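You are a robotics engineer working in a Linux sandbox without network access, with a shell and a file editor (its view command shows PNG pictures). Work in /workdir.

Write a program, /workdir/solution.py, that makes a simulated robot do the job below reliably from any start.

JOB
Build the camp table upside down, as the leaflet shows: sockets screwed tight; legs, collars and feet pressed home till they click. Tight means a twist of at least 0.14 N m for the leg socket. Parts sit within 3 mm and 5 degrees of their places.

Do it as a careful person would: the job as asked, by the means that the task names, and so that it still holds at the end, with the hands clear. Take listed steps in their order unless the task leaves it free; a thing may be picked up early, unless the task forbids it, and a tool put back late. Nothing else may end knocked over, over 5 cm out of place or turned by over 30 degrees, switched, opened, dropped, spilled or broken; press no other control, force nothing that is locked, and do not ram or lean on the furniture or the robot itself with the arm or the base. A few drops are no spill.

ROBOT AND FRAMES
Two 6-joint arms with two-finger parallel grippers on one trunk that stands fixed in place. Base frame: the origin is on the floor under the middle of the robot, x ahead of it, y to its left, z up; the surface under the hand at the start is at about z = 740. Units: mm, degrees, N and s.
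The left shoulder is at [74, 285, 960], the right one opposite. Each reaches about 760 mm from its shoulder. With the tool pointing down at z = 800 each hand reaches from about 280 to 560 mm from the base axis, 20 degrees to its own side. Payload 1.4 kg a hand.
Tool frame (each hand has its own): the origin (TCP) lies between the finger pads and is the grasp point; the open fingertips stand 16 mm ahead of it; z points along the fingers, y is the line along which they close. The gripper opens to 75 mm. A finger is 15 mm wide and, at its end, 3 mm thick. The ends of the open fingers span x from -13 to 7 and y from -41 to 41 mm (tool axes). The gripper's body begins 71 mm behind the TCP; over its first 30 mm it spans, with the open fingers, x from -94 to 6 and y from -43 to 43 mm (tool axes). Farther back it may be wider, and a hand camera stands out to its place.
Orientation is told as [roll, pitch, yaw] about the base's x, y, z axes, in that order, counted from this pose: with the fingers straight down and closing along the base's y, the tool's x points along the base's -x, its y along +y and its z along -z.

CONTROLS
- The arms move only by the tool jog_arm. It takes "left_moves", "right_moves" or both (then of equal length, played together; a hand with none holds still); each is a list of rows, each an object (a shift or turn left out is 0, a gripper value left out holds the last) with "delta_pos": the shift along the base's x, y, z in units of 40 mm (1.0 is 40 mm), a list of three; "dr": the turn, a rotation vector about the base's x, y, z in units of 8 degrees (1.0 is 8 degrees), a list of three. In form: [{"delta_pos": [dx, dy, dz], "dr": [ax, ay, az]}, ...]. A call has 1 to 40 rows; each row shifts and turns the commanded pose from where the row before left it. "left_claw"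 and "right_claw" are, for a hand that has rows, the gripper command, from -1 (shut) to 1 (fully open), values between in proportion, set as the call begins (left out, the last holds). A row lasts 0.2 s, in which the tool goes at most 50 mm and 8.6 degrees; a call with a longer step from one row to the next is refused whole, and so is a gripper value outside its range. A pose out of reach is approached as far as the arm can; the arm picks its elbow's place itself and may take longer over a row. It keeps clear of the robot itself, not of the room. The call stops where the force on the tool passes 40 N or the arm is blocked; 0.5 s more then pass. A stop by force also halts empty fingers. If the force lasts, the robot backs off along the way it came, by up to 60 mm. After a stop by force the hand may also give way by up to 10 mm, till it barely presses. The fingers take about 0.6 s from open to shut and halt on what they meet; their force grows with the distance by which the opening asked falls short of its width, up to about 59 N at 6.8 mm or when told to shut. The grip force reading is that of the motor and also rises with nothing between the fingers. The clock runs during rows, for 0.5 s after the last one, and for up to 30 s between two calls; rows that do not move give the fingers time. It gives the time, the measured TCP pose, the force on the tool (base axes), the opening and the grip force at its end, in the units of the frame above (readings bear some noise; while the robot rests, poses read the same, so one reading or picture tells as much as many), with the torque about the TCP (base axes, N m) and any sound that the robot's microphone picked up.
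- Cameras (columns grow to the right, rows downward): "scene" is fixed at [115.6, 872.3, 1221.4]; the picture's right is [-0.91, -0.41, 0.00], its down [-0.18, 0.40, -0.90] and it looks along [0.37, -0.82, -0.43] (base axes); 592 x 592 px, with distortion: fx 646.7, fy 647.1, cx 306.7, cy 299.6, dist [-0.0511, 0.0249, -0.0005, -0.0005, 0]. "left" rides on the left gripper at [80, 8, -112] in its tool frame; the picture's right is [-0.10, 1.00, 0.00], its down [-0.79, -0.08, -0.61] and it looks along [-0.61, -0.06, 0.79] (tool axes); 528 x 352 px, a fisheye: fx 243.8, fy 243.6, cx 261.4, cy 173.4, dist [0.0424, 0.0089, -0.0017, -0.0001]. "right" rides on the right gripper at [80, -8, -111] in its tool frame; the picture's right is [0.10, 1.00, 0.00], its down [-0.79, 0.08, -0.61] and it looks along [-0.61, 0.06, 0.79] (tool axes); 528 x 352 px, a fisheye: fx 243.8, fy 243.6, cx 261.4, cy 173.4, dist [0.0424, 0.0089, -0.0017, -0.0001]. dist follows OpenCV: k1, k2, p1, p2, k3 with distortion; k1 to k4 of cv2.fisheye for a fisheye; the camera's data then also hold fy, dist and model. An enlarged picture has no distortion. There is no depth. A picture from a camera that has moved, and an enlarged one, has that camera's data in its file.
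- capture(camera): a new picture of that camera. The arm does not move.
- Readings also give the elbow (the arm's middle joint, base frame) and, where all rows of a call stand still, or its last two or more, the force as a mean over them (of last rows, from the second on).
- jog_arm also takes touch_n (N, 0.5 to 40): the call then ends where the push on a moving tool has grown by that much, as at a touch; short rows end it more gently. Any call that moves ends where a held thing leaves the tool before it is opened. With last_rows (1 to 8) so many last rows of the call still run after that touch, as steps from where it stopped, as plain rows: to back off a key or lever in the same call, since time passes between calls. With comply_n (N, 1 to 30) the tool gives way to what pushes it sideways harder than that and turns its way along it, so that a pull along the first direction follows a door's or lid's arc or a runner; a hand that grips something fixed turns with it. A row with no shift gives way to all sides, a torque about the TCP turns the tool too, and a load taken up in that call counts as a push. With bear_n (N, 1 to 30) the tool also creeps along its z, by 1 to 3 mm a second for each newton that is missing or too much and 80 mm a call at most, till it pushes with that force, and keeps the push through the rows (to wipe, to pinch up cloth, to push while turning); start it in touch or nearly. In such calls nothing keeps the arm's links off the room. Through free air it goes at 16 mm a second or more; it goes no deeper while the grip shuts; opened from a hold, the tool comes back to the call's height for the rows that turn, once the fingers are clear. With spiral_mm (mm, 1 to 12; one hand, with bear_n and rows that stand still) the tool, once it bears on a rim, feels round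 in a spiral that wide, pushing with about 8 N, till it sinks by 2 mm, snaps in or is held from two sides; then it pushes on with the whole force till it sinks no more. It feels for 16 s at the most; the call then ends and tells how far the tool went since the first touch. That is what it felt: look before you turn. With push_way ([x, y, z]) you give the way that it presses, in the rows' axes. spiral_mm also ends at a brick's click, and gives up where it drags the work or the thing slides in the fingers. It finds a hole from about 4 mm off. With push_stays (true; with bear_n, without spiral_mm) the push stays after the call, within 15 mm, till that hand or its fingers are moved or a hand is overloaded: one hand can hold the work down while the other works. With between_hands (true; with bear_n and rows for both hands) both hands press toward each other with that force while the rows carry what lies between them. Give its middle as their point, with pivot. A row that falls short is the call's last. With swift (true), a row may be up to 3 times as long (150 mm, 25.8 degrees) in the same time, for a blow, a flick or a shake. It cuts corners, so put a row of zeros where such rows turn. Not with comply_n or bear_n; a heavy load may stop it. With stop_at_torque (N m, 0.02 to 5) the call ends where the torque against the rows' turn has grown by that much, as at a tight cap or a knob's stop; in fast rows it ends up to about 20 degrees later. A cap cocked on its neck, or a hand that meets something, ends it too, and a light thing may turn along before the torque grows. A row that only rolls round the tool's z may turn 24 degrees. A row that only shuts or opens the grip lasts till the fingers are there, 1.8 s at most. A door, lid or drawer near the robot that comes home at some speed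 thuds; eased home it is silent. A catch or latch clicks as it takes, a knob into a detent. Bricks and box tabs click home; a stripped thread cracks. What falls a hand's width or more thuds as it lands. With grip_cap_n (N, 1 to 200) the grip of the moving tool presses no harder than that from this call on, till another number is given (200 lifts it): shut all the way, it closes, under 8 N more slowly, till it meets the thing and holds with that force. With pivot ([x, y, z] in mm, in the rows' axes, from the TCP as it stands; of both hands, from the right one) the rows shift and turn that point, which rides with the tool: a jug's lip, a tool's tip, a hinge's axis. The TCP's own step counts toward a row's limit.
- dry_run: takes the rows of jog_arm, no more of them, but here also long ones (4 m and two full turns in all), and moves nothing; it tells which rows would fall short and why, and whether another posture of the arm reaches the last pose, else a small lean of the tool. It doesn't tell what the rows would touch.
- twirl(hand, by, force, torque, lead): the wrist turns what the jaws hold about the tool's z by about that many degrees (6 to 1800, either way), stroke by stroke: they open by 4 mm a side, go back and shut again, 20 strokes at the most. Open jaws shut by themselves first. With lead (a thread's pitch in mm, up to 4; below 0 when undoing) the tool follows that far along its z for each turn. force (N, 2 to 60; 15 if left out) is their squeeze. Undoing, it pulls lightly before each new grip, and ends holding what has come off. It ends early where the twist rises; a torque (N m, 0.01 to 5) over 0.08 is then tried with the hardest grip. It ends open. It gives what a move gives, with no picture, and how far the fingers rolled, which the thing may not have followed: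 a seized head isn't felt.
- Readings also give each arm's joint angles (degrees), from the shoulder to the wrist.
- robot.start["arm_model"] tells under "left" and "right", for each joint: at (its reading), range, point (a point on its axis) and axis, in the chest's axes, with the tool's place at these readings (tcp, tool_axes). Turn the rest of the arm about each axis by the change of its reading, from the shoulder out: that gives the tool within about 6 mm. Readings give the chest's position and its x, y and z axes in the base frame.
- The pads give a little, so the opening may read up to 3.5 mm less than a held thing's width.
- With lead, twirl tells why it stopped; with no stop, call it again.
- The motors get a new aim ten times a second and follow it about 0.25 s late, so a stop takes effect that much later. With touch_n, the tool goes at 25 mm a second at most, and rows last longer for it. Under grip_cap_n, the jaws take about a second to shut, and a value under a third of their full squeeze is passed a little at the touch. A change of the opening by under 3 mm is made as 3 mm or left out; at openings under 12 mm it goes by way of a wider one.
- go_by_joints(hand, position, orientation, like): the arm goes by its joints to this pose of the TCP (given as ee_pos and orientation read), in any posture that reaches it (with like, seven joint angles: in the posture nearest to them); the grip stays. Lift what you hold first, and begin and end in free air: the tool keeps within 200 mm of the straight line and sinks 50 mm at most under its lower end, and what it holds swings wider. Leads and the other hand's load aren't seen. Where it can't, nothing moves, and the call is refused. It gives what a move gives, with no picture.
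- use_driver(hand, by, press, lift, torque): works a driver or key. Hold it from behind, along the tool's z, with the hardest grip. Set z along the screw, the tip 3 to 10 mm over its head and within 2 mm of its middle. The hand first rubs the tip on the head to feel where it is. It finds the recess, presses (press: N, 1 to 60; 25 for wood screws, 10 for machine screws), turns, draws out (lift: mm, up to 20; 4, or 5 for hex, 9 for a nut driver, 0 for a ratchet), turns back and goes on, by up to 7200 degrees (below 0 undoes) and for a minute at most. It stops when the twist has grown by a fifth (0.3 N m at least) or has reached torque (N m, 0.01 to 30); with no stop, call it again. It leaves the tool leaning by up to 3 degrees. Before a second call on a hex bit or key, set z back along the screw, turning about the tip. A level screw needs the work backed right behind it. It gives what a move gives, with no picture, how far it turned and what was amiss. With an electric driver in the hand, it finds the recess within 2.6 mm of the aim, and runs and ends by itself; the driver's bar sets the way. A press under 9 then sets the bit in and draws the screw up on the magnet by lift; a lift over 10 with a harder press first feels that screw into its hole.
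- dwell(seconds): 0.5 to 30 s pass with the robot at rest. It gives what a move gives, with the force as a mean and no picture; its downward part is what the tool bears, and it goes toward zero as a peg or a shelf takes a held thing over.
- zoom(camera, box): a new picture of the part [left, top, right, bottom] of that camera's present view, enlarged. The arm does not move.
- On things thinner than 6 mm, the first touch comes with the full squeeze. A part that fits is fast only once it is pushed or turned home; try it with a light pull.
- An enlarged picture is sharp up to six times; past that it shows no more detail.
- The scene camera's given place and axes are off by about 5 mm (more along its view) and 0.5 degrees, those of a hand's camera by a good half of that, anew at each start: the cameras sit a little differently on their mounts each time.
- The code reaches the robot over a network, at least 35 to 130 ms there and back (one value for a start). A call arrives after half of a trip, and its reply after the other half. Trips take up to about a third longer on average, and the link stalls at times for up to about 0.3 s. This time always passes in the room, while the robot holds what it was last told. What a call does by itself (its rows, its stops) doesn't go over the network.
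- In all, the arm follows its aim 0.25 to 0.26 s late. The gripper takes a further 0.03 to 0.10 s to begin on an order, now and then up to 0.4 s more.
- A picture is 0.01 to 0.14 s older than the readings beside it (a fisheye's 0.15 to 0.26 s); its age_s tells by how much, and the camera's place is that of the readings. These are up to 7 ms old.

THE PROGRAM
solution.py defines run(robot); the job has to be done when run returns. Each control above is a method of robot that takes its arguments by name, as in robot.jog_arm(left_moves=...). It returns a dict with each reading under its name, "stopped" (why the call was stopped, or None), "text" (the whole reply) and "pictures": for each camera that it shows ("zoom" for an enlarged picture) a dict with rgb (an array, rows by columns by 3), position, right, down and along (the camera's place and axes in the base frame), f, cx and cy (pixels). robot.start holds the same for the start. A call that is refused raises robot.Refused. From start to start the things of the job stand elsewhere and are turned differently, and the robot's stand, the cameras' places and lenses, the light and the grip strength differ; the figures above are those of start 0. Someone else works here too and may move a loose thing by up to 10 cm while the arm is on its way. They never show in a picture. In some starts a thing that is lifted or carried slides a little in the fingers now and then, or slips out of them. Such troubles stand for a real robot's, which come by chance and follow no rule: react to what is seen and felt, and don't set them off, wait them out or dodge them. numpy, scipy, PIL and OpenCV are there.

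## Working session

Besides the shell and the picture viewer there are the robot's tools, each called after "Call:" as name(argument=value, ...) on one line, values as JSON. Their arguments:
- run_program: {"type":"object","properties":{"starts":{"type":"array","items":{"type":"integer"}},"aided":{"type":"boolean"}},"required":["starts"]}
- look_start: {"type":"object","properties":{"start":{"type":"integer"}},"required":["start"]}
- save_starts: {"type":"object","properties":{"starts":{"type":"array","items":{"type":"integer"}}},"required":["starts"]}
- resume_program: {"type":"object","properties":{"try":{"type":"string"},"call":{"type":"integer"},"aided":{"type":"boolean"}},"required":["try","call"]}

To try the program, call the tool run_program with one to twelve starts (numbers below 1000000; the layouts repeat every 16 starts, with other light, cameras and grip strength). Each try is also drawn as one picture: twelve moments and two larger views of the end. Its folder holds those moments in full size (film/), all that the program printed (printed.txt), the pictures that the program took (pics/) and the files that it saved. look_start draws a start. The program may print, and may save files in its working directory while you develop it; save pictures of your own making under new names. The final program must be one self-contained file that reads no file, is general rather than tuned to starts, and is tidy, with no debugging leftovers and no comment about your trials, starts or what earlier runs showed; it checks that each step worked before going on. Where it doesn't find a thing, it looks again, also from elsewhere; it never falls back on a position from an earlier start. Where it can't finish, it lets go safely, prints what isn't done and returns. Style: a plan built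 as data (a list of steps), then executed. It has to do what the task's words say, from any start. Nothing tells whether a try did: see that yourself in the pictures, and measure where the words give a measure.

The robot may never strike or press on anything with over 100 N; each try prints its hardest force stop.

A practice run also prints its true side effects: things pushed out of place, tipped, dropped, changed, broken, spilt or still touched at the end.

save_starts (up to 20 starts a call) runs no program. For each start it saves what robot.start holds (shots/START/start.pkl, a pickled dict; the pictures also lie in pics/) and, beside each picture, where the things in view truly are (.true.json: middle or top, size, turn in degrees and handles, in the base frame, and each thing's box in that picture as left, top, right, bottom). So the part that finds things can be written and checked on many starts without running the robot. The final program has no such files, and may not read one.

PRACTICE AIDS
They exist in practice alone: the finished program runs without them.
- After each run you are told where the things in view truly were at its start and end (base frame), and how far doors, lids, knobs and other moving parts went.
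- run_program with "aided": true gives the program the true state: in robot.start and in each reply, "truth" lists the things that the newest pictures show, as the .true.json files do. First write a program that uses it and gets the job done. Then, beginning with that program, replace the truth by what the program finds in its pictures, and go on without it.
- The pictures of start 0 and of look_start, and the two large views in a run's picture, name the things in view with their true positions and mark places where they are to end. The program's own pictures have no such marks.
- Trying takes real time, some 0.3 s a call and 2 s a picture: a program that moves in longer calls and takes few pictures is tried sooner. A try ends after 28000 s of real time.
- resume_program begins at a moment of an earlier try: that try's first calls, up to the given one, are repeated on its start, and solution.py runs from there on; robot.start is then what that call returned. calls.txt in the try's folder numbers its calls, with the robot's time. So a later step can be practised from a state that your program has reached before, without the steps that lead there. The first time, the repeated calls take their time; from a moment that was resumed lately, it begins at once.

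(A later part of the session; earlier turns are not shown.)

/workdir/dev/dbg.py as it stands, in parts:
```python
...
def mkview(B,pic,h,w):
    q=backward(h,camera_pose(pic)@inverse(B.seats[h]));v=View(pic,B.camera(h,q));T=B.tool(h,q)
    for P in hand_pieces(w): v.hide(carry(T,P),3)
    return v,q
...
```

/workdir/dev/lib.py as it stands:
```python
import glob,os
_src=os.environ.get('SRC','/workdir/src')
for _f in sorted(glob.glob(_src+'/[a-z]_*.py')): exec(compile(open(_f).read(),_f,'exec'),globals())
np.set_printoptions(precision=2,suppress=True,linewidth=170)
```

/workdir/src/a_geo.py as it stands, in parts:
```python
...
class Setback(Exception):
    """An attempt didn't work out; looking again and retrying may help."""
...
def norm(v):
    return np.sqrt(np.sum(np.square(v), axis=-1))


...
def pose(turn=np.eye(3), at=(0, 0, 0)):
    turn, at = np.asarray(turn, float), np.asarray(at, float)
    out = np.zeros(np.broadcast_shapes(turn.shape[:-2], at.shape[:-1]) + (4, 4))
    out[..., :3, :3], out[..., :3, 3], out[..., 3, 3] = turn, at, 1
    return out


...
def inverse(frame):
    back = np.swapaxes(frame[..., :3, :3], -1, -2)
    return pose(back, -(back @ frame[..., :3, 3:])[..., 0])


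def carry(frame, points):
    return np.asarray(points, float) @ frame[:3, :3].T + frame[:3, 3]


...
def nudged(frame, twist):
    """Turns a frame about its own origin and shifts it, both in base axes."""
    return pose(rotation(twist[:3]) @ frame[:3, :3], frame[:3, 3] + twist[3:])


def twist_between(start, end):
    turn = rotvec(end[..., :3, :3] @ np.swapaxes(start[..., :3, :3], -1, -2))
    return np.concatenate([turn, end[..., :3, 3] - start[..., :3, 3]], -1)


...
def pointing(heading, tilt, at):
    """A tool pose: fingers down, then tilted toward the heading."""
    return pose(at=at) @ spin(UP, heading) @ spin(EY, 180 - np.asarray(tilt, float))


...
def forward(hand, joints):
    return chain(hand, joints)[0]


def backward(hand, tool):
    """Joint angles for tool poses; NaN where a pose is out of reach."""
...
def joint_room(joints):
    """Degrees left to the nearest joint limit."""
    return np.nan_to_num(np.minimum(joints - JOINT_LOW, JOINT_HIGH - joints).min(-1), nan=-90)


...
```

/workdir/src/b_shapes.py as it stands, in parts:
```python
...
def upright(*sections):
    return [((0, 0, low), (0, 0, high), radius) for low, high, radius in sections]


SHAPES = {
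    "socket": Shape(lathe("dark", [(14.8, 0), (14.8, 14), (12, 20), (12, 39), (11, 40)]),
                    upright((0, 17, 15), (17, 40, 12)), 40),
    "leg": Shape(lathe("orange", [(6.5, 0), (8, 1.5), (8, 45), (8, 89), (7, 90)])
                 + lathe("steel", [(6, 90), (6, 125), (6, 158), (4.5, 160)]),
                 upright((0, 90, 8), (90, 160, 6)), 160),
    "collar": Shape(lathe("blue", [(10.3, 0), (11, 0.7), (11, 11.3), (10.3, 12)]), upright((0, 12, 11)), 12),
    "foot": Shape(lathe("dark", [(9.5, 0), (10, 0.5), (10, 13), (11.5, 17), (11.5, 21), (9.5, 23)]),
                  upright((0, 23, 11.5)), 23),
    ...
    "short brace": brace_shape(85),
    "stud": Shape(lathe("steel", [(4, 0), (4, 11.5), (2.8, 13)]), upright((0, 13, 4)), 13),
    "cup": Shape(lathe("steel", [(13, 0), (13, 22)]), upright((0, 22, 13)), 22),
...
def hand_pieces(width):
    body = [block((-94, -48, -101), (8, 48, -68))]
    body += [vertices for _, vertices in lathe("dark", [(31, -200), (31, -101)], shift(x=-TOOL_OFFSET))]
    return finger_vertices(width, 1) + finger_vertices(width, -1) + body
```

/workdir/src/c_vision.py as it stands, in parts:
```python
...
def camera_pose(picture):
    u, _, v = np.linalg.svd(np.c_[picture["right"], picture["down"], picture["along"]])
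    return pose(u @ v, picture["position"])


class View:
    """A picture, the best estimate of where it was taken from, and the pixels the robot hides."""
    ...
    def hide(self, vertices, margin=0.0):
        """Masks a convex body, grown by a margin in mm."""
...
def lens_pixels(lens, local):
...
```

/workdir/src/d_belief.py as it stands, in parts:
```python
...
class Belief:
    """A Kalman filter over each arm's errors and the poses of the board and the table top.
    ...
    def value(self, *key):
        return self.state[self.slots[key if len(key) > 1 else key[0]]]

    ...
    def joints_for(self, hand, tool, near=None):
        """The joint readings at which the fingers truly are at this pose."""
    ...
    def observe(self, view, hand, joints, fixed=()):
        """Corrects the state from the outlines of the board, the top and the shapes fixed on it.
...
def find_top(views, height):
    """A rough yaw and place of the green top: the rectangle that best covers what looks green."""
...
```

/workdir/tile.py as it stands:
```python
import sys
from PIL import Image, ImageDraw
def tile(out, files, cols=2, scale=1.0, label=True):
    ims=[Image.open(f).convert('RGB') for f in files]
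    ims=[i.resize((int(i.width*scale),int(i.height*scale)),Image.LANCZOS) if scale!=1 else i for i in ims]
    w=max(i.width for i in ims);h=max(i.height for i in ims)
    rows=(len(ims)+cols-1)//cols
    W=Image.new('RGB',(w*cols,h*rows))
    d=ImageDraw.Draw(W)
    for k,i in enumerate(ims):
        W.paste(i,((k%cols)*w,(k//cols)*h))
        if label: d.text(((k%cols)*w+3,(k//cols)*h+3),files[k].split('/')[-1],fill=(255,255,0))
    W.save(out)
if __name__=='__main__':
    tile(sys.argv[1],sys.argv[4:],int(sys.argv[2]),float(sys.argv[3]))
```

View /workdir/pics/t.png

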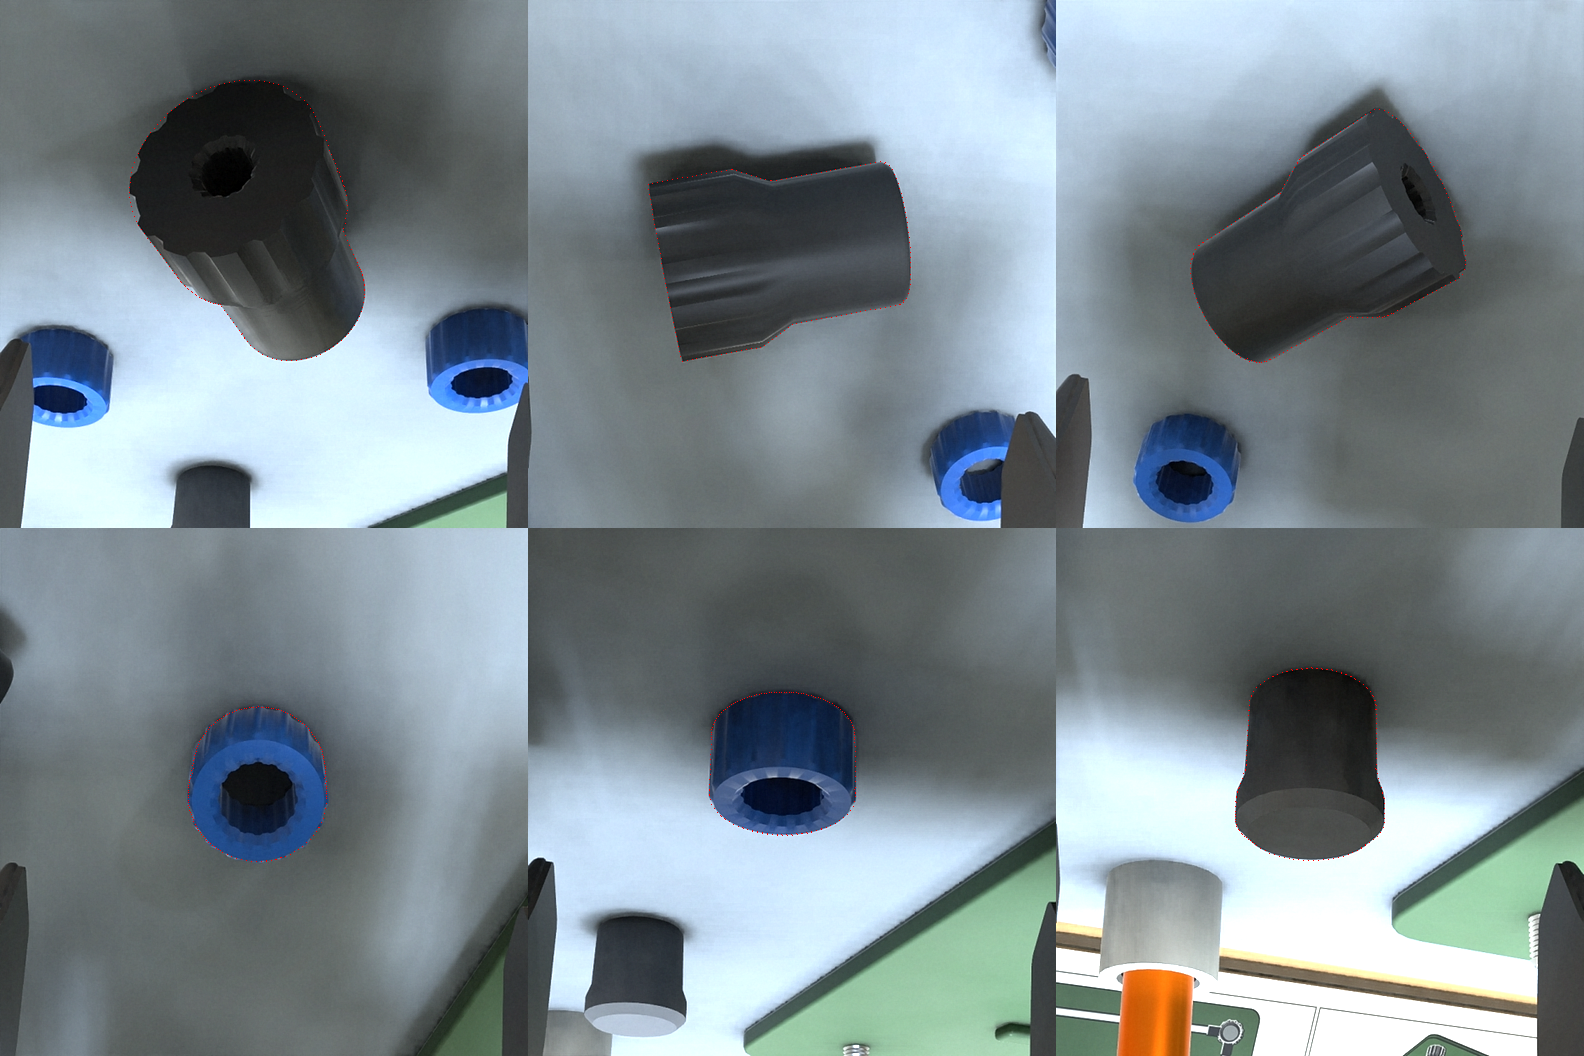

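View /workdir/pics/t2.png

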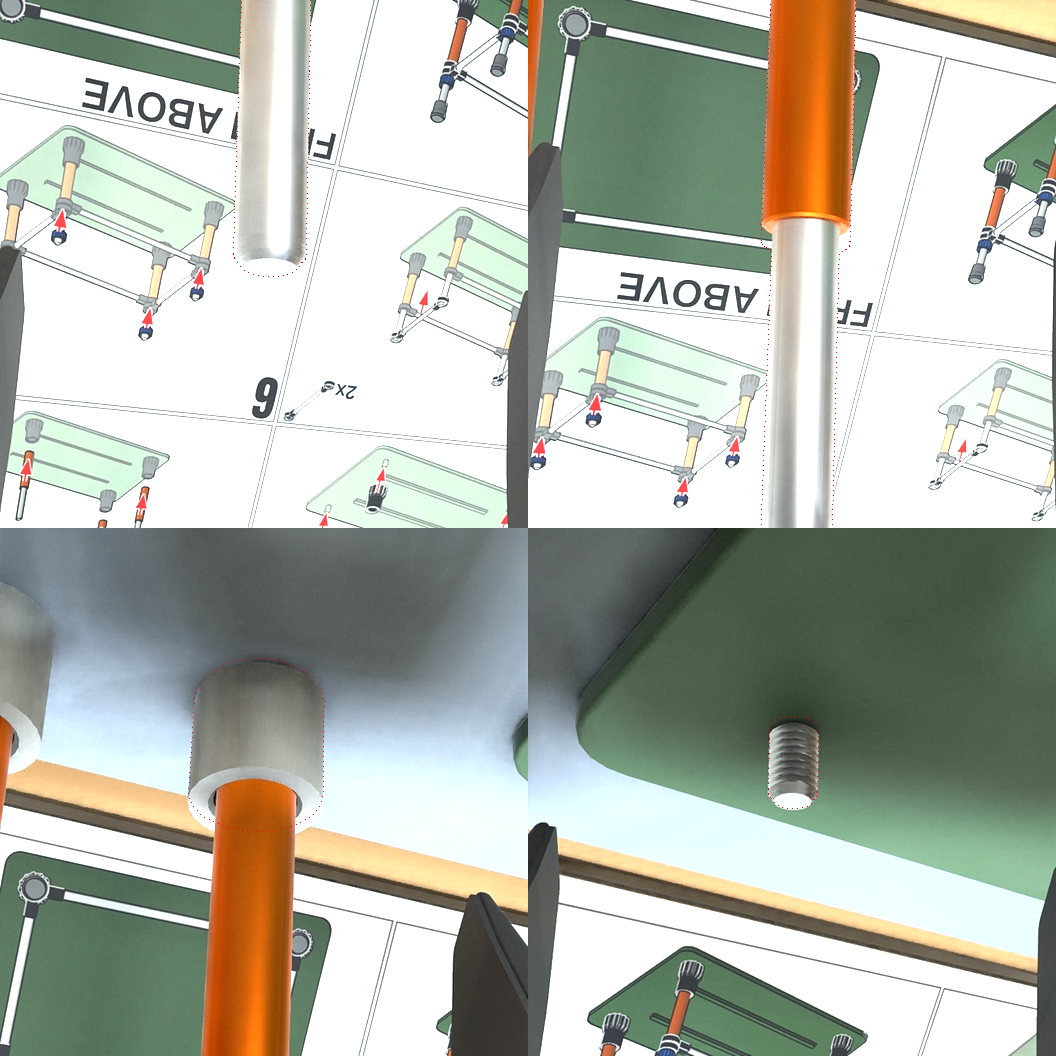

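```bash
cd /workdir; python - <<'E'
import re
s=open('src/b_shapes.py').read()
s=s.replace('[(14.8, 0), (14.8, 14), (12, 20), (12, 39), (11, 40)]','[(14.85, 0), (14.85, 14), (12, 20.3), (12, 39.4), (11.5, 40)]')
s=s.replace('[(6.5, 0), (8, 1.5), (8, 45), (8, 89), (7, 90)]','[(6.5, 0), (8, 1.5), (8, 45), (8, 87.5), (7.5, 88)]').replace('[(6, 90), (6, 125)','[(6, 88), (6, 125)').replace('upright((0, 90, 8), (90, 160, 6))','upright((0, 88, 8), (88, 160, 6))')
s=s.replace('[(10.3, 0), (11, 0.7), (11, 11.3), (10.3, 12)]','[(10.4, 0), (11, 0.6), (11, 11.4), (10.4, 12)]')
s=s.replace('[(9.5, 0), (10, 0.5), (10, 13), (11.5, 17), (11.5, 21), (9.5, 23)]','[(10.1, 0), (10.1, 12.6), (11.5, 17.6), (11.5, 21), (9.8, 22.7)]')
s=s.replace('[(4, 0), (4, 11.5), (2.8, 13)]), upright((0, 13, 4)), 13)','[(3.9, 0), (3.9, 11), (3, 12)]), upright((0, 12, 4)), 12)')
open('src/b_shapes.py','w').write(s)
E
cat > src/e_arm.py <<'E'
# ---------------------------------------------------------------- driving an arm and its camera

OPEN = 75.0


def read_pose(reply, hand):
    turn = Rotation.from_euler("xyz", reply[hand + "_orientation"], degrees=True).as_matrix()
    return pose(turn @ np.diag([-1.0, 1.0, -1.0]), reply[hand + "_ee_pos"])


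def between(start, end, count):
    twist = twist_between(start, end)
    return [nudged(start, twist * k / count) for k in range(1, count + 1)]


class Arm:
    """One arm. Its aim is the pose it would read if nothing pushed on it; its tool pose is the true one."""

    def __init__(self, robot, hand, belief):
        self.robot, self.hand, self.belief = robot, hand, belief
        self.reply = robot.start
        self.aim = self.reading
        self.clicks = 0

    @property
    def reading(self):
        return read_pose(self.reply, self.hand)

    @property
    def joints(self):
        return backward(self.hand, self.reading)

    @property
    def tool(self):
        return self.belief.tool(self.hand, self.joints)

    @property
    def width(self):
        return self.reply[self.hand + "_grip_width"]

    def play(self, aims, rest=1, **options):
        """Moves the aim through these poses, a row each."""
        rows = []
        for aim in aims:
            for step in between(self.aim, aim, 1 + int(max(norm(twist_between(self.aim, aim).reshape(2, 3)) / (8, 45)))):
                twist = twist_between(self.aim, step)
                rows.append({"delta_pos": (twist[3:] / 40).tolist(), "dr": (twist[:3] / 8).tolist()})
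                self.aim = step
        rows += [{}] * rest
        for first in range(0, len(rows), 40):
            self.reply = self.robot.jog_arm(**{self.hand + "_moves": rows[first:first + 40]}, **options)
            self.clicks += "click" in self.reply["text"].lower()
            if self.reply["stopped"]:
                self.aim = self.reading
                raise Setback(f"the {self.hand} arm was stopped: {self.reply['stopped']}")

    def settle(self, goal, within=0.5):
        """Corrects for friction and sag until the readings show this pose."""
        for _ in range(6):
            self.aim = self.reading
            if (norm(twist_between(self.aim, goal).reshape(2, 3)) < (0.6 * within, within)).all():
                break
            self.play([goal], rest=0)
        self.aim = self.reading

    def follow(self, waypoints, pace=30.0):
        """Runs through joint angles, at so many mm a row."""
        aims, here = [], self.joints
        for there in waypoints:
            samples = forward(self.hand, np.linspace(here, there, 21))
            steps = twist_between(samples[:-1], samples[1:])
            count = 1 + int(20 * max(norm(steps[:, :3]).max() / 7, norm(steps[:, 3:]).max() / pace))
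            aims += list(forward(self.hand, np.linspace(here, there, count + 1)[1:]))
            here = there
        self.play(aims)
        self.settle(aims[-1], 4.0)

    def reading_for(self, tool):
        joints = self.belief.joints_for(self.hand, tool, self.joints)
        if joint_room(joints) < -1:
            raise Setback(f"a pose is out of the {self.hand} arm's reach")
        return forward(self.hand, joints)

    def slide(self, tool, pace=10.0, within=0.5):
        """Moves the tool straight to a true pose."""
        goal = self.reading_for(tool)
        twist = twist_between(self.aim, goal)
        self.play(between(self.aim, goal, 1 + int(max(norm(twist[:3]) / 5, norm(twist[3:]) / pace))), rest=0)
        if within:
            self.settle(goal, within)

    def grip(self, width, **options):
        self.play([], rest=3, **{self.hand + "_claw": float(np.clip(2 * width / OPEN - 1, -1, 1))}, **options)

    def view(self, picture):
        view = View(picture, self.belief.camera(self.hand, self.joints))
        tool = view.frame @ inverse(self.belief.eyes[self.hand])
        for vertices in hand_pieces(self.width):
            view.hide(carry(tool, vertices), 2)
        return view

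    def capture(self):
        return self.view(self.robot.capture(camera=self.hand)["pictures"][self.hand])

    def zoom(self, points, margin=12):
        """An enlarged picture that shows these points."""
        wide = self.robot.start["pictures"][self.hand]
        camera = self.belief.camera(self.hand, self.joints)
        pixels = lens_pixels(wide, carry(inverse(camera), points))
        size = np.array(wide["rgb"].shape[1::-1])
        half = np.minimum(max(45, np.ptp(pixels, axis=0).max() / 2 + margin), size / 2)
        middle = np.clip((pixels.min(0) + pixels.max(0)) / 2, half, size - half)
        box = [int(value) for value in np.r_[middle - half, middle + half]]
        return self.view(self.robot.zoom(camera=self.hand, box=box)["pictures"]["zoom"])
E
cat > solution.py <<'E'
import sys
sys.path.insert(0,'/workdir/dev')
from dbg import *
def run(robot):
    sys.stdout=open('out.txt','w',buffering=1)
    d=robot.start
    seats={h:inverse(read_pose(d,h))@camera_pose(d['pictures'][h]) for h in HANDS}
    print(seats)
    B=Belief(seats,np.zeros(4));vs=[mkview(B,d['pictures'][h],h,75)[0] for h in HANDS]
    top=find_top(vs,751.);B=Belief(seats,top);A={h:Arm(robot,h,B) for h in HANDS};log=[]
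    for h in HANDS: print(B.observe(A[h].view(d['pictures'][h]),h,A[h].joints))
    def park(h): A[h].follow([backward(h,pointing(-20*SIDE[h],10,MOUNT[h]+[300,-100*SIDE[h],110]))])
    for h in HANDS: park(h)
    for h in HANDS:
        a=A[h];c=B.top[:3,3]+[-60,-40*SIDE[h],230];dv=c-MOUNT[h];head=math.degrees(math.atan2(dv[1],dv[0]))
        T=next(pointing(head,t,c) for t in range(0,60,3) if joint_room(backward(h,pointing(head,t,c)))>8)
        a.follow([backward(h,T)])
        v=a.capture();print(h,B.observe(v,h,a.joints),B.value('board'),B.value('top'));log.append((h,'wide',v.lens,v.rgb,a.reading,a.width))
        for w in (75,20):
            a.grip(w)
            v=a.zoom(carry(a.tool,[(7,s*w/2,z) for s in(-1,1) for z in (16,-20)]));log.append((h,'zoom',v.lens,v.rgb,a.reading,a.width))
        rng=np.random.default_rng(1)
        for k in range(3):
            G=nudged(a.reading,rng.normal(size=6)*[1,1,1,5,5,5]);a.play(between(a.aim,G,2),rest=0);e=[]
            for i in range(6):
                e.append(norm(twist_between(a.reading,G).reshape(2,3)));a.aim=a.reading;a.play([G],rest=0)
            a.aim=a.reading;print(np.array(e).T)
        park(h)
    print(a.reply['text'])
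    pickle.dump((seats,log),open('log.pkl','wb'))
E
```

```text
(no output)
```

Call:
run_program(starts=[0,1,2,3,4,5,6,7])

```text
start 0: the program ran to its end; ended at 79 s after 78 calls; force stops 0; side effects: none; picture: runs/008_start0/film.png
truly, at the start (base frame, mm): long brace middle [435.0, 435.0, 763.0], turned 0.0 degrees; short brace middle [435.0, 319.0, 763.0], turned 0.0 degrees; long brace middle [435.0, 377.0, 763.0], turned 0.0 degrees; short brace middle [435.0, 261.0, 763.0], turned 0.0 degrees; leg socket middle [369.0, -227.0, 765.0], turned 128.0 degrees; table leg middle [550.0, -162.0, 831.0], turned -90.0 degrees; lock collar middle [374.0, -164.0, 757.0], turned 56.0 degrees; rubber foot middle [465.0, -162.0, 762.0], turned -90.0 degrees; leg socket middle [516.0, -404.0, 754.0], turned 124.0 degrees; table leg middle [550.0, -219.0, 831.0], turned -90.0 degrees; lock collar middle [440.0, -224.0, 757.0], turned 167.0 degrees; rubber foot middle [570.0, -423.0, 751.0], turned -133.0 degrees; leg socket middle [628.0, -298.0, 754.0], turned -20.0 degrees; table leg middle [550.0, -276.0, 831.0], turned -90.0 degrees; lock collar middle [443.0, -318.0, 757.0], turned 43.0 degrees; rubber foot middle [512.0, -288.0, 762.0], turned -141.0 degrees
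truly, at the end (base frame, mm): long brace middle [435.0, 435.0, 763.0], turned 0.0 degrees; short brace middle [435.0, 319.0, 763.0], turned 0.0 degrees; long brace middle [435.0, 377.0, 763.0], turned 0.0 degrees; short brace middle [435.0, 261.0, 763.0], turned 0.0 degrees; leg socket middle [369.0, -227.0, 765.0], turned 128.0 degrees; table leg middle [550.0, -162.0, 831.0], turned -90.0 degrees; lock collar middle [374.0, -164.0, 757.0], turned 56.0 degrees; rubber foot middle [465.0, -162.0, 762.0], turned -90.0 degrees; leg socket middle [516.0, -404.0, 754.0], turned 124.0 degrees; table leg middle [550.0, -219.0, 831.0], turned -90.0 degrees; lock collar middle [440.0, -224.0, 757.0], turned 167.0 degrees; rubber foot middle [570.0, -423.0, 751.0], turned -133.0 degrees; leg socket middle [628.0, -298.0, 754.0], turned -20.0 degrees; table leg middle [550.0, -276.0, 831.0], turned -90.0 degrees; lock collar middle [443.0, -318.0, 757.0], turned 43.0 degrees; rubber foot middle [512.0, -288.0, 762.0], turned -141.0 degrees

start 1: the program ran to its end; ended at 80 s after 80 calls; force stops 0; side effects: none; picture: runs/008_start1/film.png
truly, at the start (base frame, mm): long brace middle [435.0, 485.0, 763.0], turned 0.0 degrees; short brace middle [435.0, 369.0, 763.0], turned 0.0 degrees; long brace middle [435.0, 427.0, 763.0], turned 0.0 degrees; short brace middle [435.0, 311.0, 763.0], turned 0.0 degrees; leg socket middle [311.0, -354.0, 754.0], turned 169.0 degrees; table leg middle [550.0, -112.0, 831.0], turned -90.0 degrees; lock collar middle [362.0, -114.0, 757.0], turned -143.0 degrees; rubber foot middle [465.0, -112.0, 762.0], turned -90.0 degrees; leg socket middle [246.0, -258.0, 753.0], turned 123.0 degrees; table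 leg middle [550.0, -169.0, 831.0], turned -90.0 degrees; lock collar middle [637.0, -226.0, 746.0], turned 177.0 degrees; rubber foot middle [573.0, -367.0, 751.0], turned 14.0 degrees; leg socket middle [451.0, -376.0, 754.0], turned -65.0 degrees; table leg middle [550.0, -226.0, 831.0], turned -90.0 degrees; lock collar middle [390.0, -226.0, 757.0], turned -90.0 degrees; rubber foot middle [445.0, -246.0, 762.0], turned 105.0 degrees
truly, at the end (base frame, mm): long brace middle [435.0, 485.0, 763.0], turned 0.0 degrees; short brace middle [435.0, 369.0, 763.0], turned 0.0 degrees; long brace middle [435.0, 427.0, 763.0], turned 0.0 degrees; short brace middle [435.0, 311.0, 763.0], turned 0.0 degrees; leg socket middle [311.0, -354.0, 754.0], turned 169.0 degrees; table leg middle [550.0, -112.0, 831.0], turned -90.0 degrees; lock collar middle [362.0, -114.0, 757.0], turned -143.0 degrees; rubber foot middle [465.0, -112.0, 762.0], turned -90.0 degrees; leg socket middle [246.0, -258.0, 753.0], turned 123.0 degrees; table leg middle [550.0, -169.0, 831.0], turned -90.0 degrees; lock collar middle [637.0, -226.0, 746.0], turned 177.0 degrees; rubber foot middle [573.0, -367.0, 751.0], turned 14.0 degrees; leg socket middle [451.0, -376.0, 754.0], turned -65.0 degrees; table leg middle [550.0, -226.0, 831.0], turned -90.0 degrees; lock collar middle [390.0, -226.0, 757.0], turned -90.0 degrees; rubber foot middle [445.0, -246.0, 762.0], turned 105.0 degrees

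start 2: the program ran to its end; ended at 81 s after 78 calls; force stops 0; side effects: none; picture: runs/008_start2/film.png
truly, at the start (base frame, mm): long brace middle [535.0, 385.0, 763.0], turned 0.0 degrees; short brace middle [535.0, 269.0, 763.0], turned 0.0 degrees; long brace middle [535.0, 327.0, 763.0], turned 0.0 degrees; short brace middle [535.0, 211.0, 763.0], turned 0.0 degrees; leg socket middle [364.0, -110.0, 760.0], turned -161.0 degrees; table leg middle [650.0, -212.0, 831.0], turned -90.0 degrees; lock collar middle [461.0, -212.0, 757.0], turned -91.0 degrees; rubber foot middle [553.0, -193.0, 762.0], turned 21.0 degrees; leg socket middle [390.0, -278.0, 765.0], turned -87.0 degrees; table leg middle [650.0, -269.0, 831.0], turned -90.0 degrees; lock collar middle [557.0, -239.0, 757.0], turned 25.0 degrees; rubber foot middle [744.0, -292.0, 751.0], turned 104.0 degrees; leg socket middle [419.0, -440.0, 754.0], turned -66.0 degrees; table leg middle [650.0, -326.0, 831.0], turned -90.0 degrees; lock collar middle [603.0, -373.0, 757.0], turned -164.0 degrees; rubber foot middle [530.0, -316.0, 762.0], turned 169.0 degrees
truly, at the end (base frame, mm): long brace middle [535.0, 385.0, 763.0], turned 0.0 degrees; short brace middle [535.0, 269.0, 763.0], turned 0.0 degrees; long brace middle [535.0, 327.0, 763.0], turned 0.0 degrees; short brace middle [535.0, 211.0, 763.0], turned 0.0 degrees; leg socket middle [364.0, -110.0, 760.0], turned -161.0 degrees; table leg middle [650.0, -212.0, 831.0], turned -90.0 degrees; lock collar middle [461.0, -212.0, 757.0], turned -91.0 degrees; rubber foot middle [553.0, -193.0, 762.0], turned 21.0 degrees; leg socket middle [390.0, -278.0, 765.0], turned -87.0 degrees; table leg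 middle [650.0, -269.0, 831.0], turned -90.0 degrees; lock collar middle [557.0, -239.0, 757.0], turned 25.0 degrees; rubber foot middle [744.0, -292.0, 751.0], turned 104.0 degrees; leg socket middle [419.0, -440.0, 754.0], turned -66.0 degrees; table leg middle [650.0, -326.0, 831.0], turned -90.0 degrees; lock collar middle [603.0, -373.0, 757.0], turned -164.0 degrees; rubber foot middle [530.0, -316.0, 762.0], turned 169.0 degrees

start 3: the program ran to its end; ended at 77 s after 78 calls; force stops 0; side effects: none; picture: runs/008_start3/film.png
truly, at the start (base frame, mm): long brace middle [485.0, 385.0, 763.0], turned 0.0 degrees; short brace middle [485.0, 269.0, 763.0], turned 0.0 degrees; long brace middle [485.0, 327.0, 763.0], turned 0.0 degrees; short brace middle [485.0, 211.0, 763.0], turned 0.0 degrees; leg socket middle [351.0, -336.0, 765.0], turned -103.0 degrees; table leg middle [600.0, -212.0, 831.0], turned -90.0 degrees; lock collar middle [440.0, -212.0, 757.0], turned -90.0 degrees; rubber foot middle [515.0, -212.0, 762.0], turned -90.0 degrees; leg socket middle [554.0, -454.0, 754.0], turned -88.0 degrees; table leg middle [600.0, -269.0, 831.0], turned -90.0 degrees; lock collar middle [299.0, -128.0, 746.0], turned 40.0 degrees; rubber foot middle [391.0, -387.0, 762.0], turned 21.0 degrees; leg socket middle [299.0, -444.0, 754.0], turned -172.0 degrees; table leg middle [600.0, -326.0, 831.0], turned -90.0 degrees; lock collar middle [440.0, -326.0, 757.0], turned -90.0 degrees; rubber foot middle [543.0, -338.0, 762.0], turned -97.0 degrees
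truly, at the end (base frame, mm): long brace middle [485.0, 385.0, 763.0], turned 0.0 degrees; short brace middle [485.0, 269.0, 763.0], turned 0.0 degrees; long brace middle [485.0, 327.0, 763.0], turned 0.0 degrees; short brace middle [485.0, 211.0, 763.0], turned 0.0 degrees; leg socket middle [351.0, -336.0, 765.0], turned -103.0 degrees; table leg middle [600.0, -212.0, 831.0], turned -90.0 degrees; lock collar middle [440.0, -212.0, 757.0], turned -90.0 degrees; rubber foot middle [515.0, -212.0, 762.0], turned -90.0 degrees; leg socket middle [554.0, -454.0, 754.0], turned -88.0 degrees; table leg middle [600.0, -269.0, 831.0], turned -90.0 degrees; lock collar middle [299.0, -128.0, 746.0], turned 40.0 degrees; rubber foot middle [391.0, -387.0, 762.0], turned 21.0 degrees; leg socket middle [299.0, -444.0, 754.0], turned -172.0 degrees; table leg middle [600.0, -326.0, 831.0], turned -90.0 degrees; lock collar middle [440.0, -326.0, 757.0], turned -90.0 degrees; rubber foot middle [543.0, -338.0, 762.0], turned -97.0 degrees

start 4: the program ran to its end; ended at 75 s after 72 calls; force stops 0; side effects: none; picture: runs/008_start4/film.png
truly, at the start (base frame, mm): long brace middle [535.0, 485.0, 763.0], turned 0.0 degrees; short brace middle [535.0, 369.0, 763.0], turned 0.0 degrees; long brace middle [535.0, 427.0, 763.0], turned 0.0 degrees; short brace middle [535.0, 311.0, 763.0], turned 0.0 degrees; leg socket middle [354.0, -143.0, 754.0], turned -86.0 degrees; table leg middle [650.0, -112.0, 831.0], turned -90.0 degrees; lock collar middle [468.0, -89.0, 757.0], turned -134.0 degrees; rubber foot middle [565.0, -112.0, 762.0], turned -90.0 degrees; leg socket middle [491.0, -355.0, 754.0], turned 163.0 degrees; table leg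 middle [650.0, -169.0, 831.0], turned -90.0 degrees; lock collar middle [539.0, -190.0, 757.0], turned -96.0 degrees; rubber foot middle [419.0, -293.0, 762.0], turned -172.0 degrees; leg socket middle [696.0, -374.0, 754.0], turned -107.0 degrees; table leg middle [650.0, -226.0, 831.0], turned -90.0 degrees; lock collar middle [526.0, -228.0, 757.0], turned 9.0 degrees; rubber foot middle [565.0, -226.0, 762.0], turned -90.0 degrees
truly, at the end (base frame, mm): long brace middle [535.0, 485.0, 763.0], turned 0.0 degrees; short brace middle [535.0, 369.0, 763.0], turned 0.0 degrees; long brace middle [535.0, 427.0, 763.0], turned 0.0 degrees; short brace middle [535.0, 311.0, 763.0], turned 0.0 degrees; leg socket middle [354.0, -143.0, 754.0], turned -86.0 degrees; table leg middle [650.0, -112.0, 831.0], turned -90.0 degrees; lock collar middle [468.0, -89.0, 757.0], turned -134.0 degrees; rubber foot middle [565.0, -112.0, 762.0], turned -90.0 degrees; leg socket middle [491.0, -355.0, 754.0], turned 163.0 degrees; table leg middle [650.0, -169.0, 831.0], turned -90.0 degrees; lock collar middle [539.0, -190.0, 757.0], turned -96.0 degrees; rubber foot middle [419.0, -293.0, 762.0], turned -172.0 degrees; leg socket middle [696.0, -374.0, 754.0], turned -107.0 degrees; table leg middle [650.0, -226.0, 831.0], turned -90.0 degrees; lock collar middle [526.0, -228.0, 757.0], turned 9.0 degrees; rubber foot middle [565.0, -226.0, 762.0], turned -90.0 degrees

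start 5: the program crashed; ended at 14 s after 11 calls; force stops 1, the hardest at 41 N; side effects: none; picture: runs/008_start5/film.png
truly, at the start (base frame, mm): long brace middle [435.0, 585.0, 763.0], turned 0.0 degrees; short brace middle [435.0, 469.0, 763.0], turned 0.0 degrees; long brace middle [435.0, 527.0, 763.0], turned 0.0 degrees; short brace middle [435.0, 411.0, 763.0], turned 0.0 degrees; leg socket middle [282.0, 217.0, 765.0], turned 103.0 degrees; table leg middle [550.0, -12.0, 831.0], turned -90.0 degrees; lock collar middle [390.0, -12.0, 757.0], turned -90.0 degrees; rubber foot middle [484.0, -15.0, 762.0], turned 33.0 degrees; leg socket middle [476.0, -275.0, 754.0], turned -92.0 degrees; table leg middle [550.0, -69.0, 831.0], turned -90.0 degrees; lock collar middle [290.0, 145.0, 757.0], turned -35.0 degrees; rubber foot middle [381.0, -206.0, 762.0], turned -41.0 degrees; leg socket middle [631.0, -115.0, 754.0], turned 8.0 degrees; table leg middle [550.0, -126.0, 831.0], turned -90.0 degrees; lock collar middle [513.0, -123.0, 757.0], turned 151.0 degrees; rubber foot middle [411.0, -141.0, 762.0], turned 29.0 degrees
truly, at the end (base frame, mm): long brace middle [435.0, 585.0, 763.0], turned 0.0 degrees; short brace middle [435.0, 469.0, 763.0], turned 0.0 degrees; long brace middle [435.0, 527.0, 763.0], turned 0.0 degrees; short brace middle [435.0, 411.0, 763.0], turned 0.0 degrees; leg socket middle [282.0, 217.0, 765.0], turned 103.0 degrees; table leg middle [550.0, -12.0, 831.0], turned -90.0 degrees; lock collar middle [390.0, -12.0, 757.0], turned -90.0 degrees; rubber foot middle [484.0, -15.0, 762.0], turned 33.0 degrees; leg socket middle [476.0, -275.0, 754.0], turned -92.0 degrees; table leg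 middle [550.0, -69.0, 831.0], turned -90.0 degrees; lock collar middle [290.0, 145.0, 757.0], turned -35.0 degrees; rubber foot middle [381.0, -206.0, 762.0], turned -41.0 degrees; leg socket middle [631.0, -115.0, 754.0], turned 8.0 degrees; table leg middle [550.0, -126.0, 831.0], turned -90.0 degrees; lock collar middle [513.0, -123.0, 757.0], turned 151.0 degrees; rubber foot middle [411.0, -141.0, 762.0], turned 29.0 degrees
Traceback (most recent call last):
  File "solution.py", line 13, in run
    for h in HANDS: park(h)
                    ~~~~^^^
  File "solution.py", line 12, in park
    def park(h): A[h].follow([backward(h,pointing(-20*SIDE[h],10,MOUNT[h]+[300,-100*SIDE[h],110]))])
                 ~~~~~~~~~~~^^^^^^^^^^^^^^^^^^^^^^^^^^^^^^^^^^^^^^^^^^^^^^^^^^^^^^^^^^^^^^^^^^^^^^^^
  File "/workdir/src/e_arm.py", line 76, in follow
    self.settle(aims[-1], 4.0)
    ~~~~~~~~~~~^^^^^^^^^^^^^^^
  File "/workdir/src/e_arm.py", line 63, in settle
    self.play([goal], rest=0)
    ~~~~~~~~~^^^^^^^^^^^^^^^^
  File "/workdir/src/e_arm.py", line 55, in play
    raise Setback(f"the {self.hand} arm was stopped: {self.reply['stopped']}")
lib.Setback: the right arm was stopped: stopped in row 1 (right hand): the force on the tool passed its limit at 41 N (the readings are from after the stop); the commanded pose is now the measured one

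start 6: the program ran to its end; ended at 81 s after 76 calls; force stops 0; side effects: none; picture: runs/008_start6/film.png
truly, at the start (base frame, mm): long brace middle [485.0, 435.0, 763.0], turned 0.0 degrees; short brace middle [485.0, 319.0, 763.0], turned 0.0 degrees; long brace middle [485.0, 377.0, 763.0], turned 0.0 degrees; short brace middle [485.0, 261.0, 763.0], turned 0.0 degrees; leg socket middle [482.0, -231.0, 765.0], turned 0.0 degrees; table leg middle [600.0, -162.0, 831.0], turned -90.0 degrees; lock collar middle [440.0, -148.0, 757.0], turned -150.0 degrees; rubber foot middle [486.0, -138.0, 762.0], turned 106.0 degrees; leg socket middle [540.0, -240.0, 765.0], turned -3.0 degrees; table leg middle [600.0, -219.0, 831.0], turned -90.0 degrees; lock collar middle [309.0, -235.0, 746.0], turned 7.0 degrees; rubber foot middle [307.0, 5.0, 751.0], turned -64.0 degrees; leg socket middle [301.0, -132.0, 754.0], turned 113.0 degrees; table leg middle [600.0, -276.0, 831.0], turned -90.0 degrees; lock collar middle [440.0, -276.0, 757.0], turned -90.0 degrees; rubber foot middle [513.0, -330.0, 762.0], turned 145.0 degrees
truly, at the end (base frame, mm): long brace middle [485.0, 435.0, 763.0], turned 0.0 degrees; short brace middle [485.0, 319.0, 763.0], turned 0.0 degrees; long brace middle [485.0, 377.0, 763.0], turned 0.0 degrees; short brace middle [485.0, 261.0, 763.0], turned 0.0 degrees; leg socket middle [482.0, -231.0, 765.0], turned 0.0 degrees; table leg middle [600.0, -162.0, 831.0], turned -90.0 degrees; lock collar middle [440.0, -148.0, 757.0], turned -150.0 degrees; rubber foot middle [486.0, -138.0, 762.0], turned 106.0 degrees; leg socket middle [540.0, -240.0, 765.0], turned -3.0 degrees; table leg middle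 [600.0, -219.0, 831.0], turned -90.0 degrees; lock collar middle [309.0, -235.0, 746.0], turned 7.0 degrees; rubber foot middle [307.0, 5.0, 751.0], turned -64.0 degrees; leg socket middle [301.0, -132.0, 754.0], turned 113.0 degrees; table leg middle [600.0, -276.0, 831.0], turned -90.0 degrees; lock collar middle [440.0, -276.0, 757.0], turned -90.0 degrees; rubber foot middle [513.0, -330.0, 762.0], turned 145.0 degrees

start 7: the program ran to its end; ended at 83 s after 83 calls; force stops 0; side effects: none; picture: runs/008_start7/film.png
truly, at the start (base frame, mm): long brace middle [535.0, 335.0, 763.0], turned 0.0 degrees; short brace middle [535.0, 219.0, 763.0], turned 0.0 degrees; long brace middle [535.0, 277.0, 763.0], turned 0.0 degrees; short brace middle [535.0, 161.0, 763.0], turned 0.0 degrees; leg socket middle [565.0, -507.0, 754.0], turned 122.0 degrees; table leg middle [650.0, -262.0, 831.0], turned -90.0 degrees; lock collar middle [492.0, -247.0, 757.0], turned 143.0 degrees; rubber foot middle [542.0, -251.0, 762.0], turned -130.0 degrees; leg socket middle [341.0, -123.0, 760.0], turned -165.0 degrees; table leg middle [650.0, -319.0, 831.0], turned -90.0 degrees; lock collar middle [378.0, -238.0, 757.0], turned -111.0 degrees; rubber foot middle [617.0, -314.0, 762.0], turned 3.0 degrees; leg socket middle [356.0, -310.0, 754.0], turned 74.0 degrees; table leg middle [650.0, -376.0, 831.0], turned -90.0 degrees; lock collar middle [486.0, -398.0, 757.0], turned -3.0 degrees; rubber foot middle [565.0, -376.0, 762.0], turned -90.0 degrees
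truly, at the end (base frame, mm): long brace middle [535.0, 335.0, 763.0], turned 0.0 degrees; short brace middle [535.0, 219.0, 763.0], turned 0.0 degrees; long brace middle [535.0, 277.0, 763.0], turned 0.0 degrees; short brace middle [535.0, 161.0, 763.0], turned 0.0 degrees; leg socket middle [565.0, -507.0, 754.0], turned 122.0 degrees; table leg middle [650.0, -262.0, 831.0], turned -90.0 degrees; lock collar middle [492.0, -247.0, 757.0], turned 143.0 degrees; rubber foot middle [542.0, -251.0, 762.0], turned -130.0 degrees; leg socket middle [341.0, -123.0, 760.0], turned -165.0 degrees; table leg middle [650.0, -319.0, 831.0], turned -90.0 degrees; lock collar middle [378.0, -238.0, 757.0], turned -111.0 degrees; rubber foot middle [617.0, -314.0, 762.0], turned 3.0 degrees; leg socket middle [356.0, -310.0, 754.0], turned 74.0 degrees; table leg middle [650.0, -376.0, 831.0], turned -90.0 degrees; lock collar middle [486.0, -398.0, 757.0], turned -3.0 degrees; rubber foot middle [565.0, -376.0, 762.0], turned -90.0 degrees
```

```bash
cd /workdir; cat runs/008_start0/out.txt; cat runs/008_start5/calls.txt | cut -c1-250; ls runs/008_start5/film; python tile.py pics/t.png 3 0.9 runs/008_start5/pics/000_scene.png runs/008_start5/pics/000_right.png $(ls runs/008_start5/film/* | tail -4)
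```

```text
{'left': array([[  -0.1 ,   -0.79,   -0.61,   78.85],
       [   1.  ,   -0.08,   -0.06,    6.33],
       [   0.  ,   -0.61,    0.79, -112.4 ],
       [   0.  ,    0.  ,    0.  ,    1.  ]]), 'right': array([[   0.1 ,   -0.79,   -0.61,   81.09],
       [   1.  ,    0.08,    0.06,   -8.22],
       [  -0.  ,   -0.61,    0.79, -111.52],
       [   0.  ,    0.  ,    0.  ,    1.  ]])}
0.8206830659815543
0.9023682655927074
left 0.844771465744474 [  2.89 423.46  50.05 749.57] [  2.63 424.5   50.53]
[[0.1  0.29 0.29 0.37 0.17 0.17]
 [3.66 1.07 1.06 1.77 0.58 0.47]]
[[0.48 0.33 0.26 0.32 0.26 0.13]
 [2.33 1.49 1.23 1.13 0.65 0.5 ]]
[[0.28 0.34 0.29 0.17 0.38 0.28]
 [1.22 1.02 1.13 1.02 1.61 1.49]]
right 0.9275994130110495 [  1.79 429.21  55.81 749.68] [  1.57 430.44  56.15]
[[0.39 0.4  0.26 0.35 0.18 0.34]
 [3.44 2.82 1.99 0.8  1.52 2.2 ]]
[[0.21 0.32 0.26 0.37 0.19 0.41]
 [0.69 0.98 0.36 2.97 0.53 1.15]]
[[0.55 0.37 0.32 0.25 0.11 0.2 ]
 [4.5  0.34 0.56 2.59 0.88 0.76]]
clock: 78.6
left_ee_pos: [359.8, 399.2, 1067.7]
left_orientation: [0.1, -10.5, 20.0]
left_force: [-0.1, 0.8, -0.4]
left_moment: [0.0, -0.02, 0.03]
left_grip_width: 19.5
left_finger_force: 0.1
left_joint angles: [-18.4, 13.5, 0.0, 68.1, 87.9, 90.4, 1.6]
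left_elbow: [137.0, 326.0, 1217.1]
right_ee_pos: [359.8, -398.0, 1066.7]
right_orientation: [0.1, -10.4, -19.8]
right_force: [-0.8, 0.2, -0.1]
right_moment: [-0.01, -0.01, 0.0]
right_grip_width: 19.8
right_finger_force: 0.1
right_joint angles: [-18.2, 13.3, 0.0, 68.5, 87.7, 90.2, 1.6]
right_elbow: [137.1, -325.0, 1217.1]
right hand out of reach, approached as far as the arm can: row 1 (row 1: joint 4 at its end (1 is at the shoulder); short by 4.0 mm and 1.0 degrees)
right joints allow a turn about the tool's z of: [120.0, -120.0]
chest position: [0.1, 0.0, 960.0]
chest axes: [[1.0, 0.0, 0.0], [0.0, 1.0, 0.0], [0.0, 0.0, 1.0]]
1 3.4 s jog_arm
2 4.2 s jog_arm
3 5.0 s jog_arm
4 5.8 s jog_arm
5 6.7 s jog_arm
6 9.5 s jog_arm
7 10.3 s jog_arm
8 11.1 s jog_arm
9 11.9 s jog_arm
10 12.8 s jog_arm
11 13.8 s jog_arm
00_0s.png
01_0s.png
02_5s.png
03_5s.png
04_5s.png
05_5s.png
06_10s.png
07_10s.png
08_10s.png
09_10s.png
10_14s.png
11_14s.png
```

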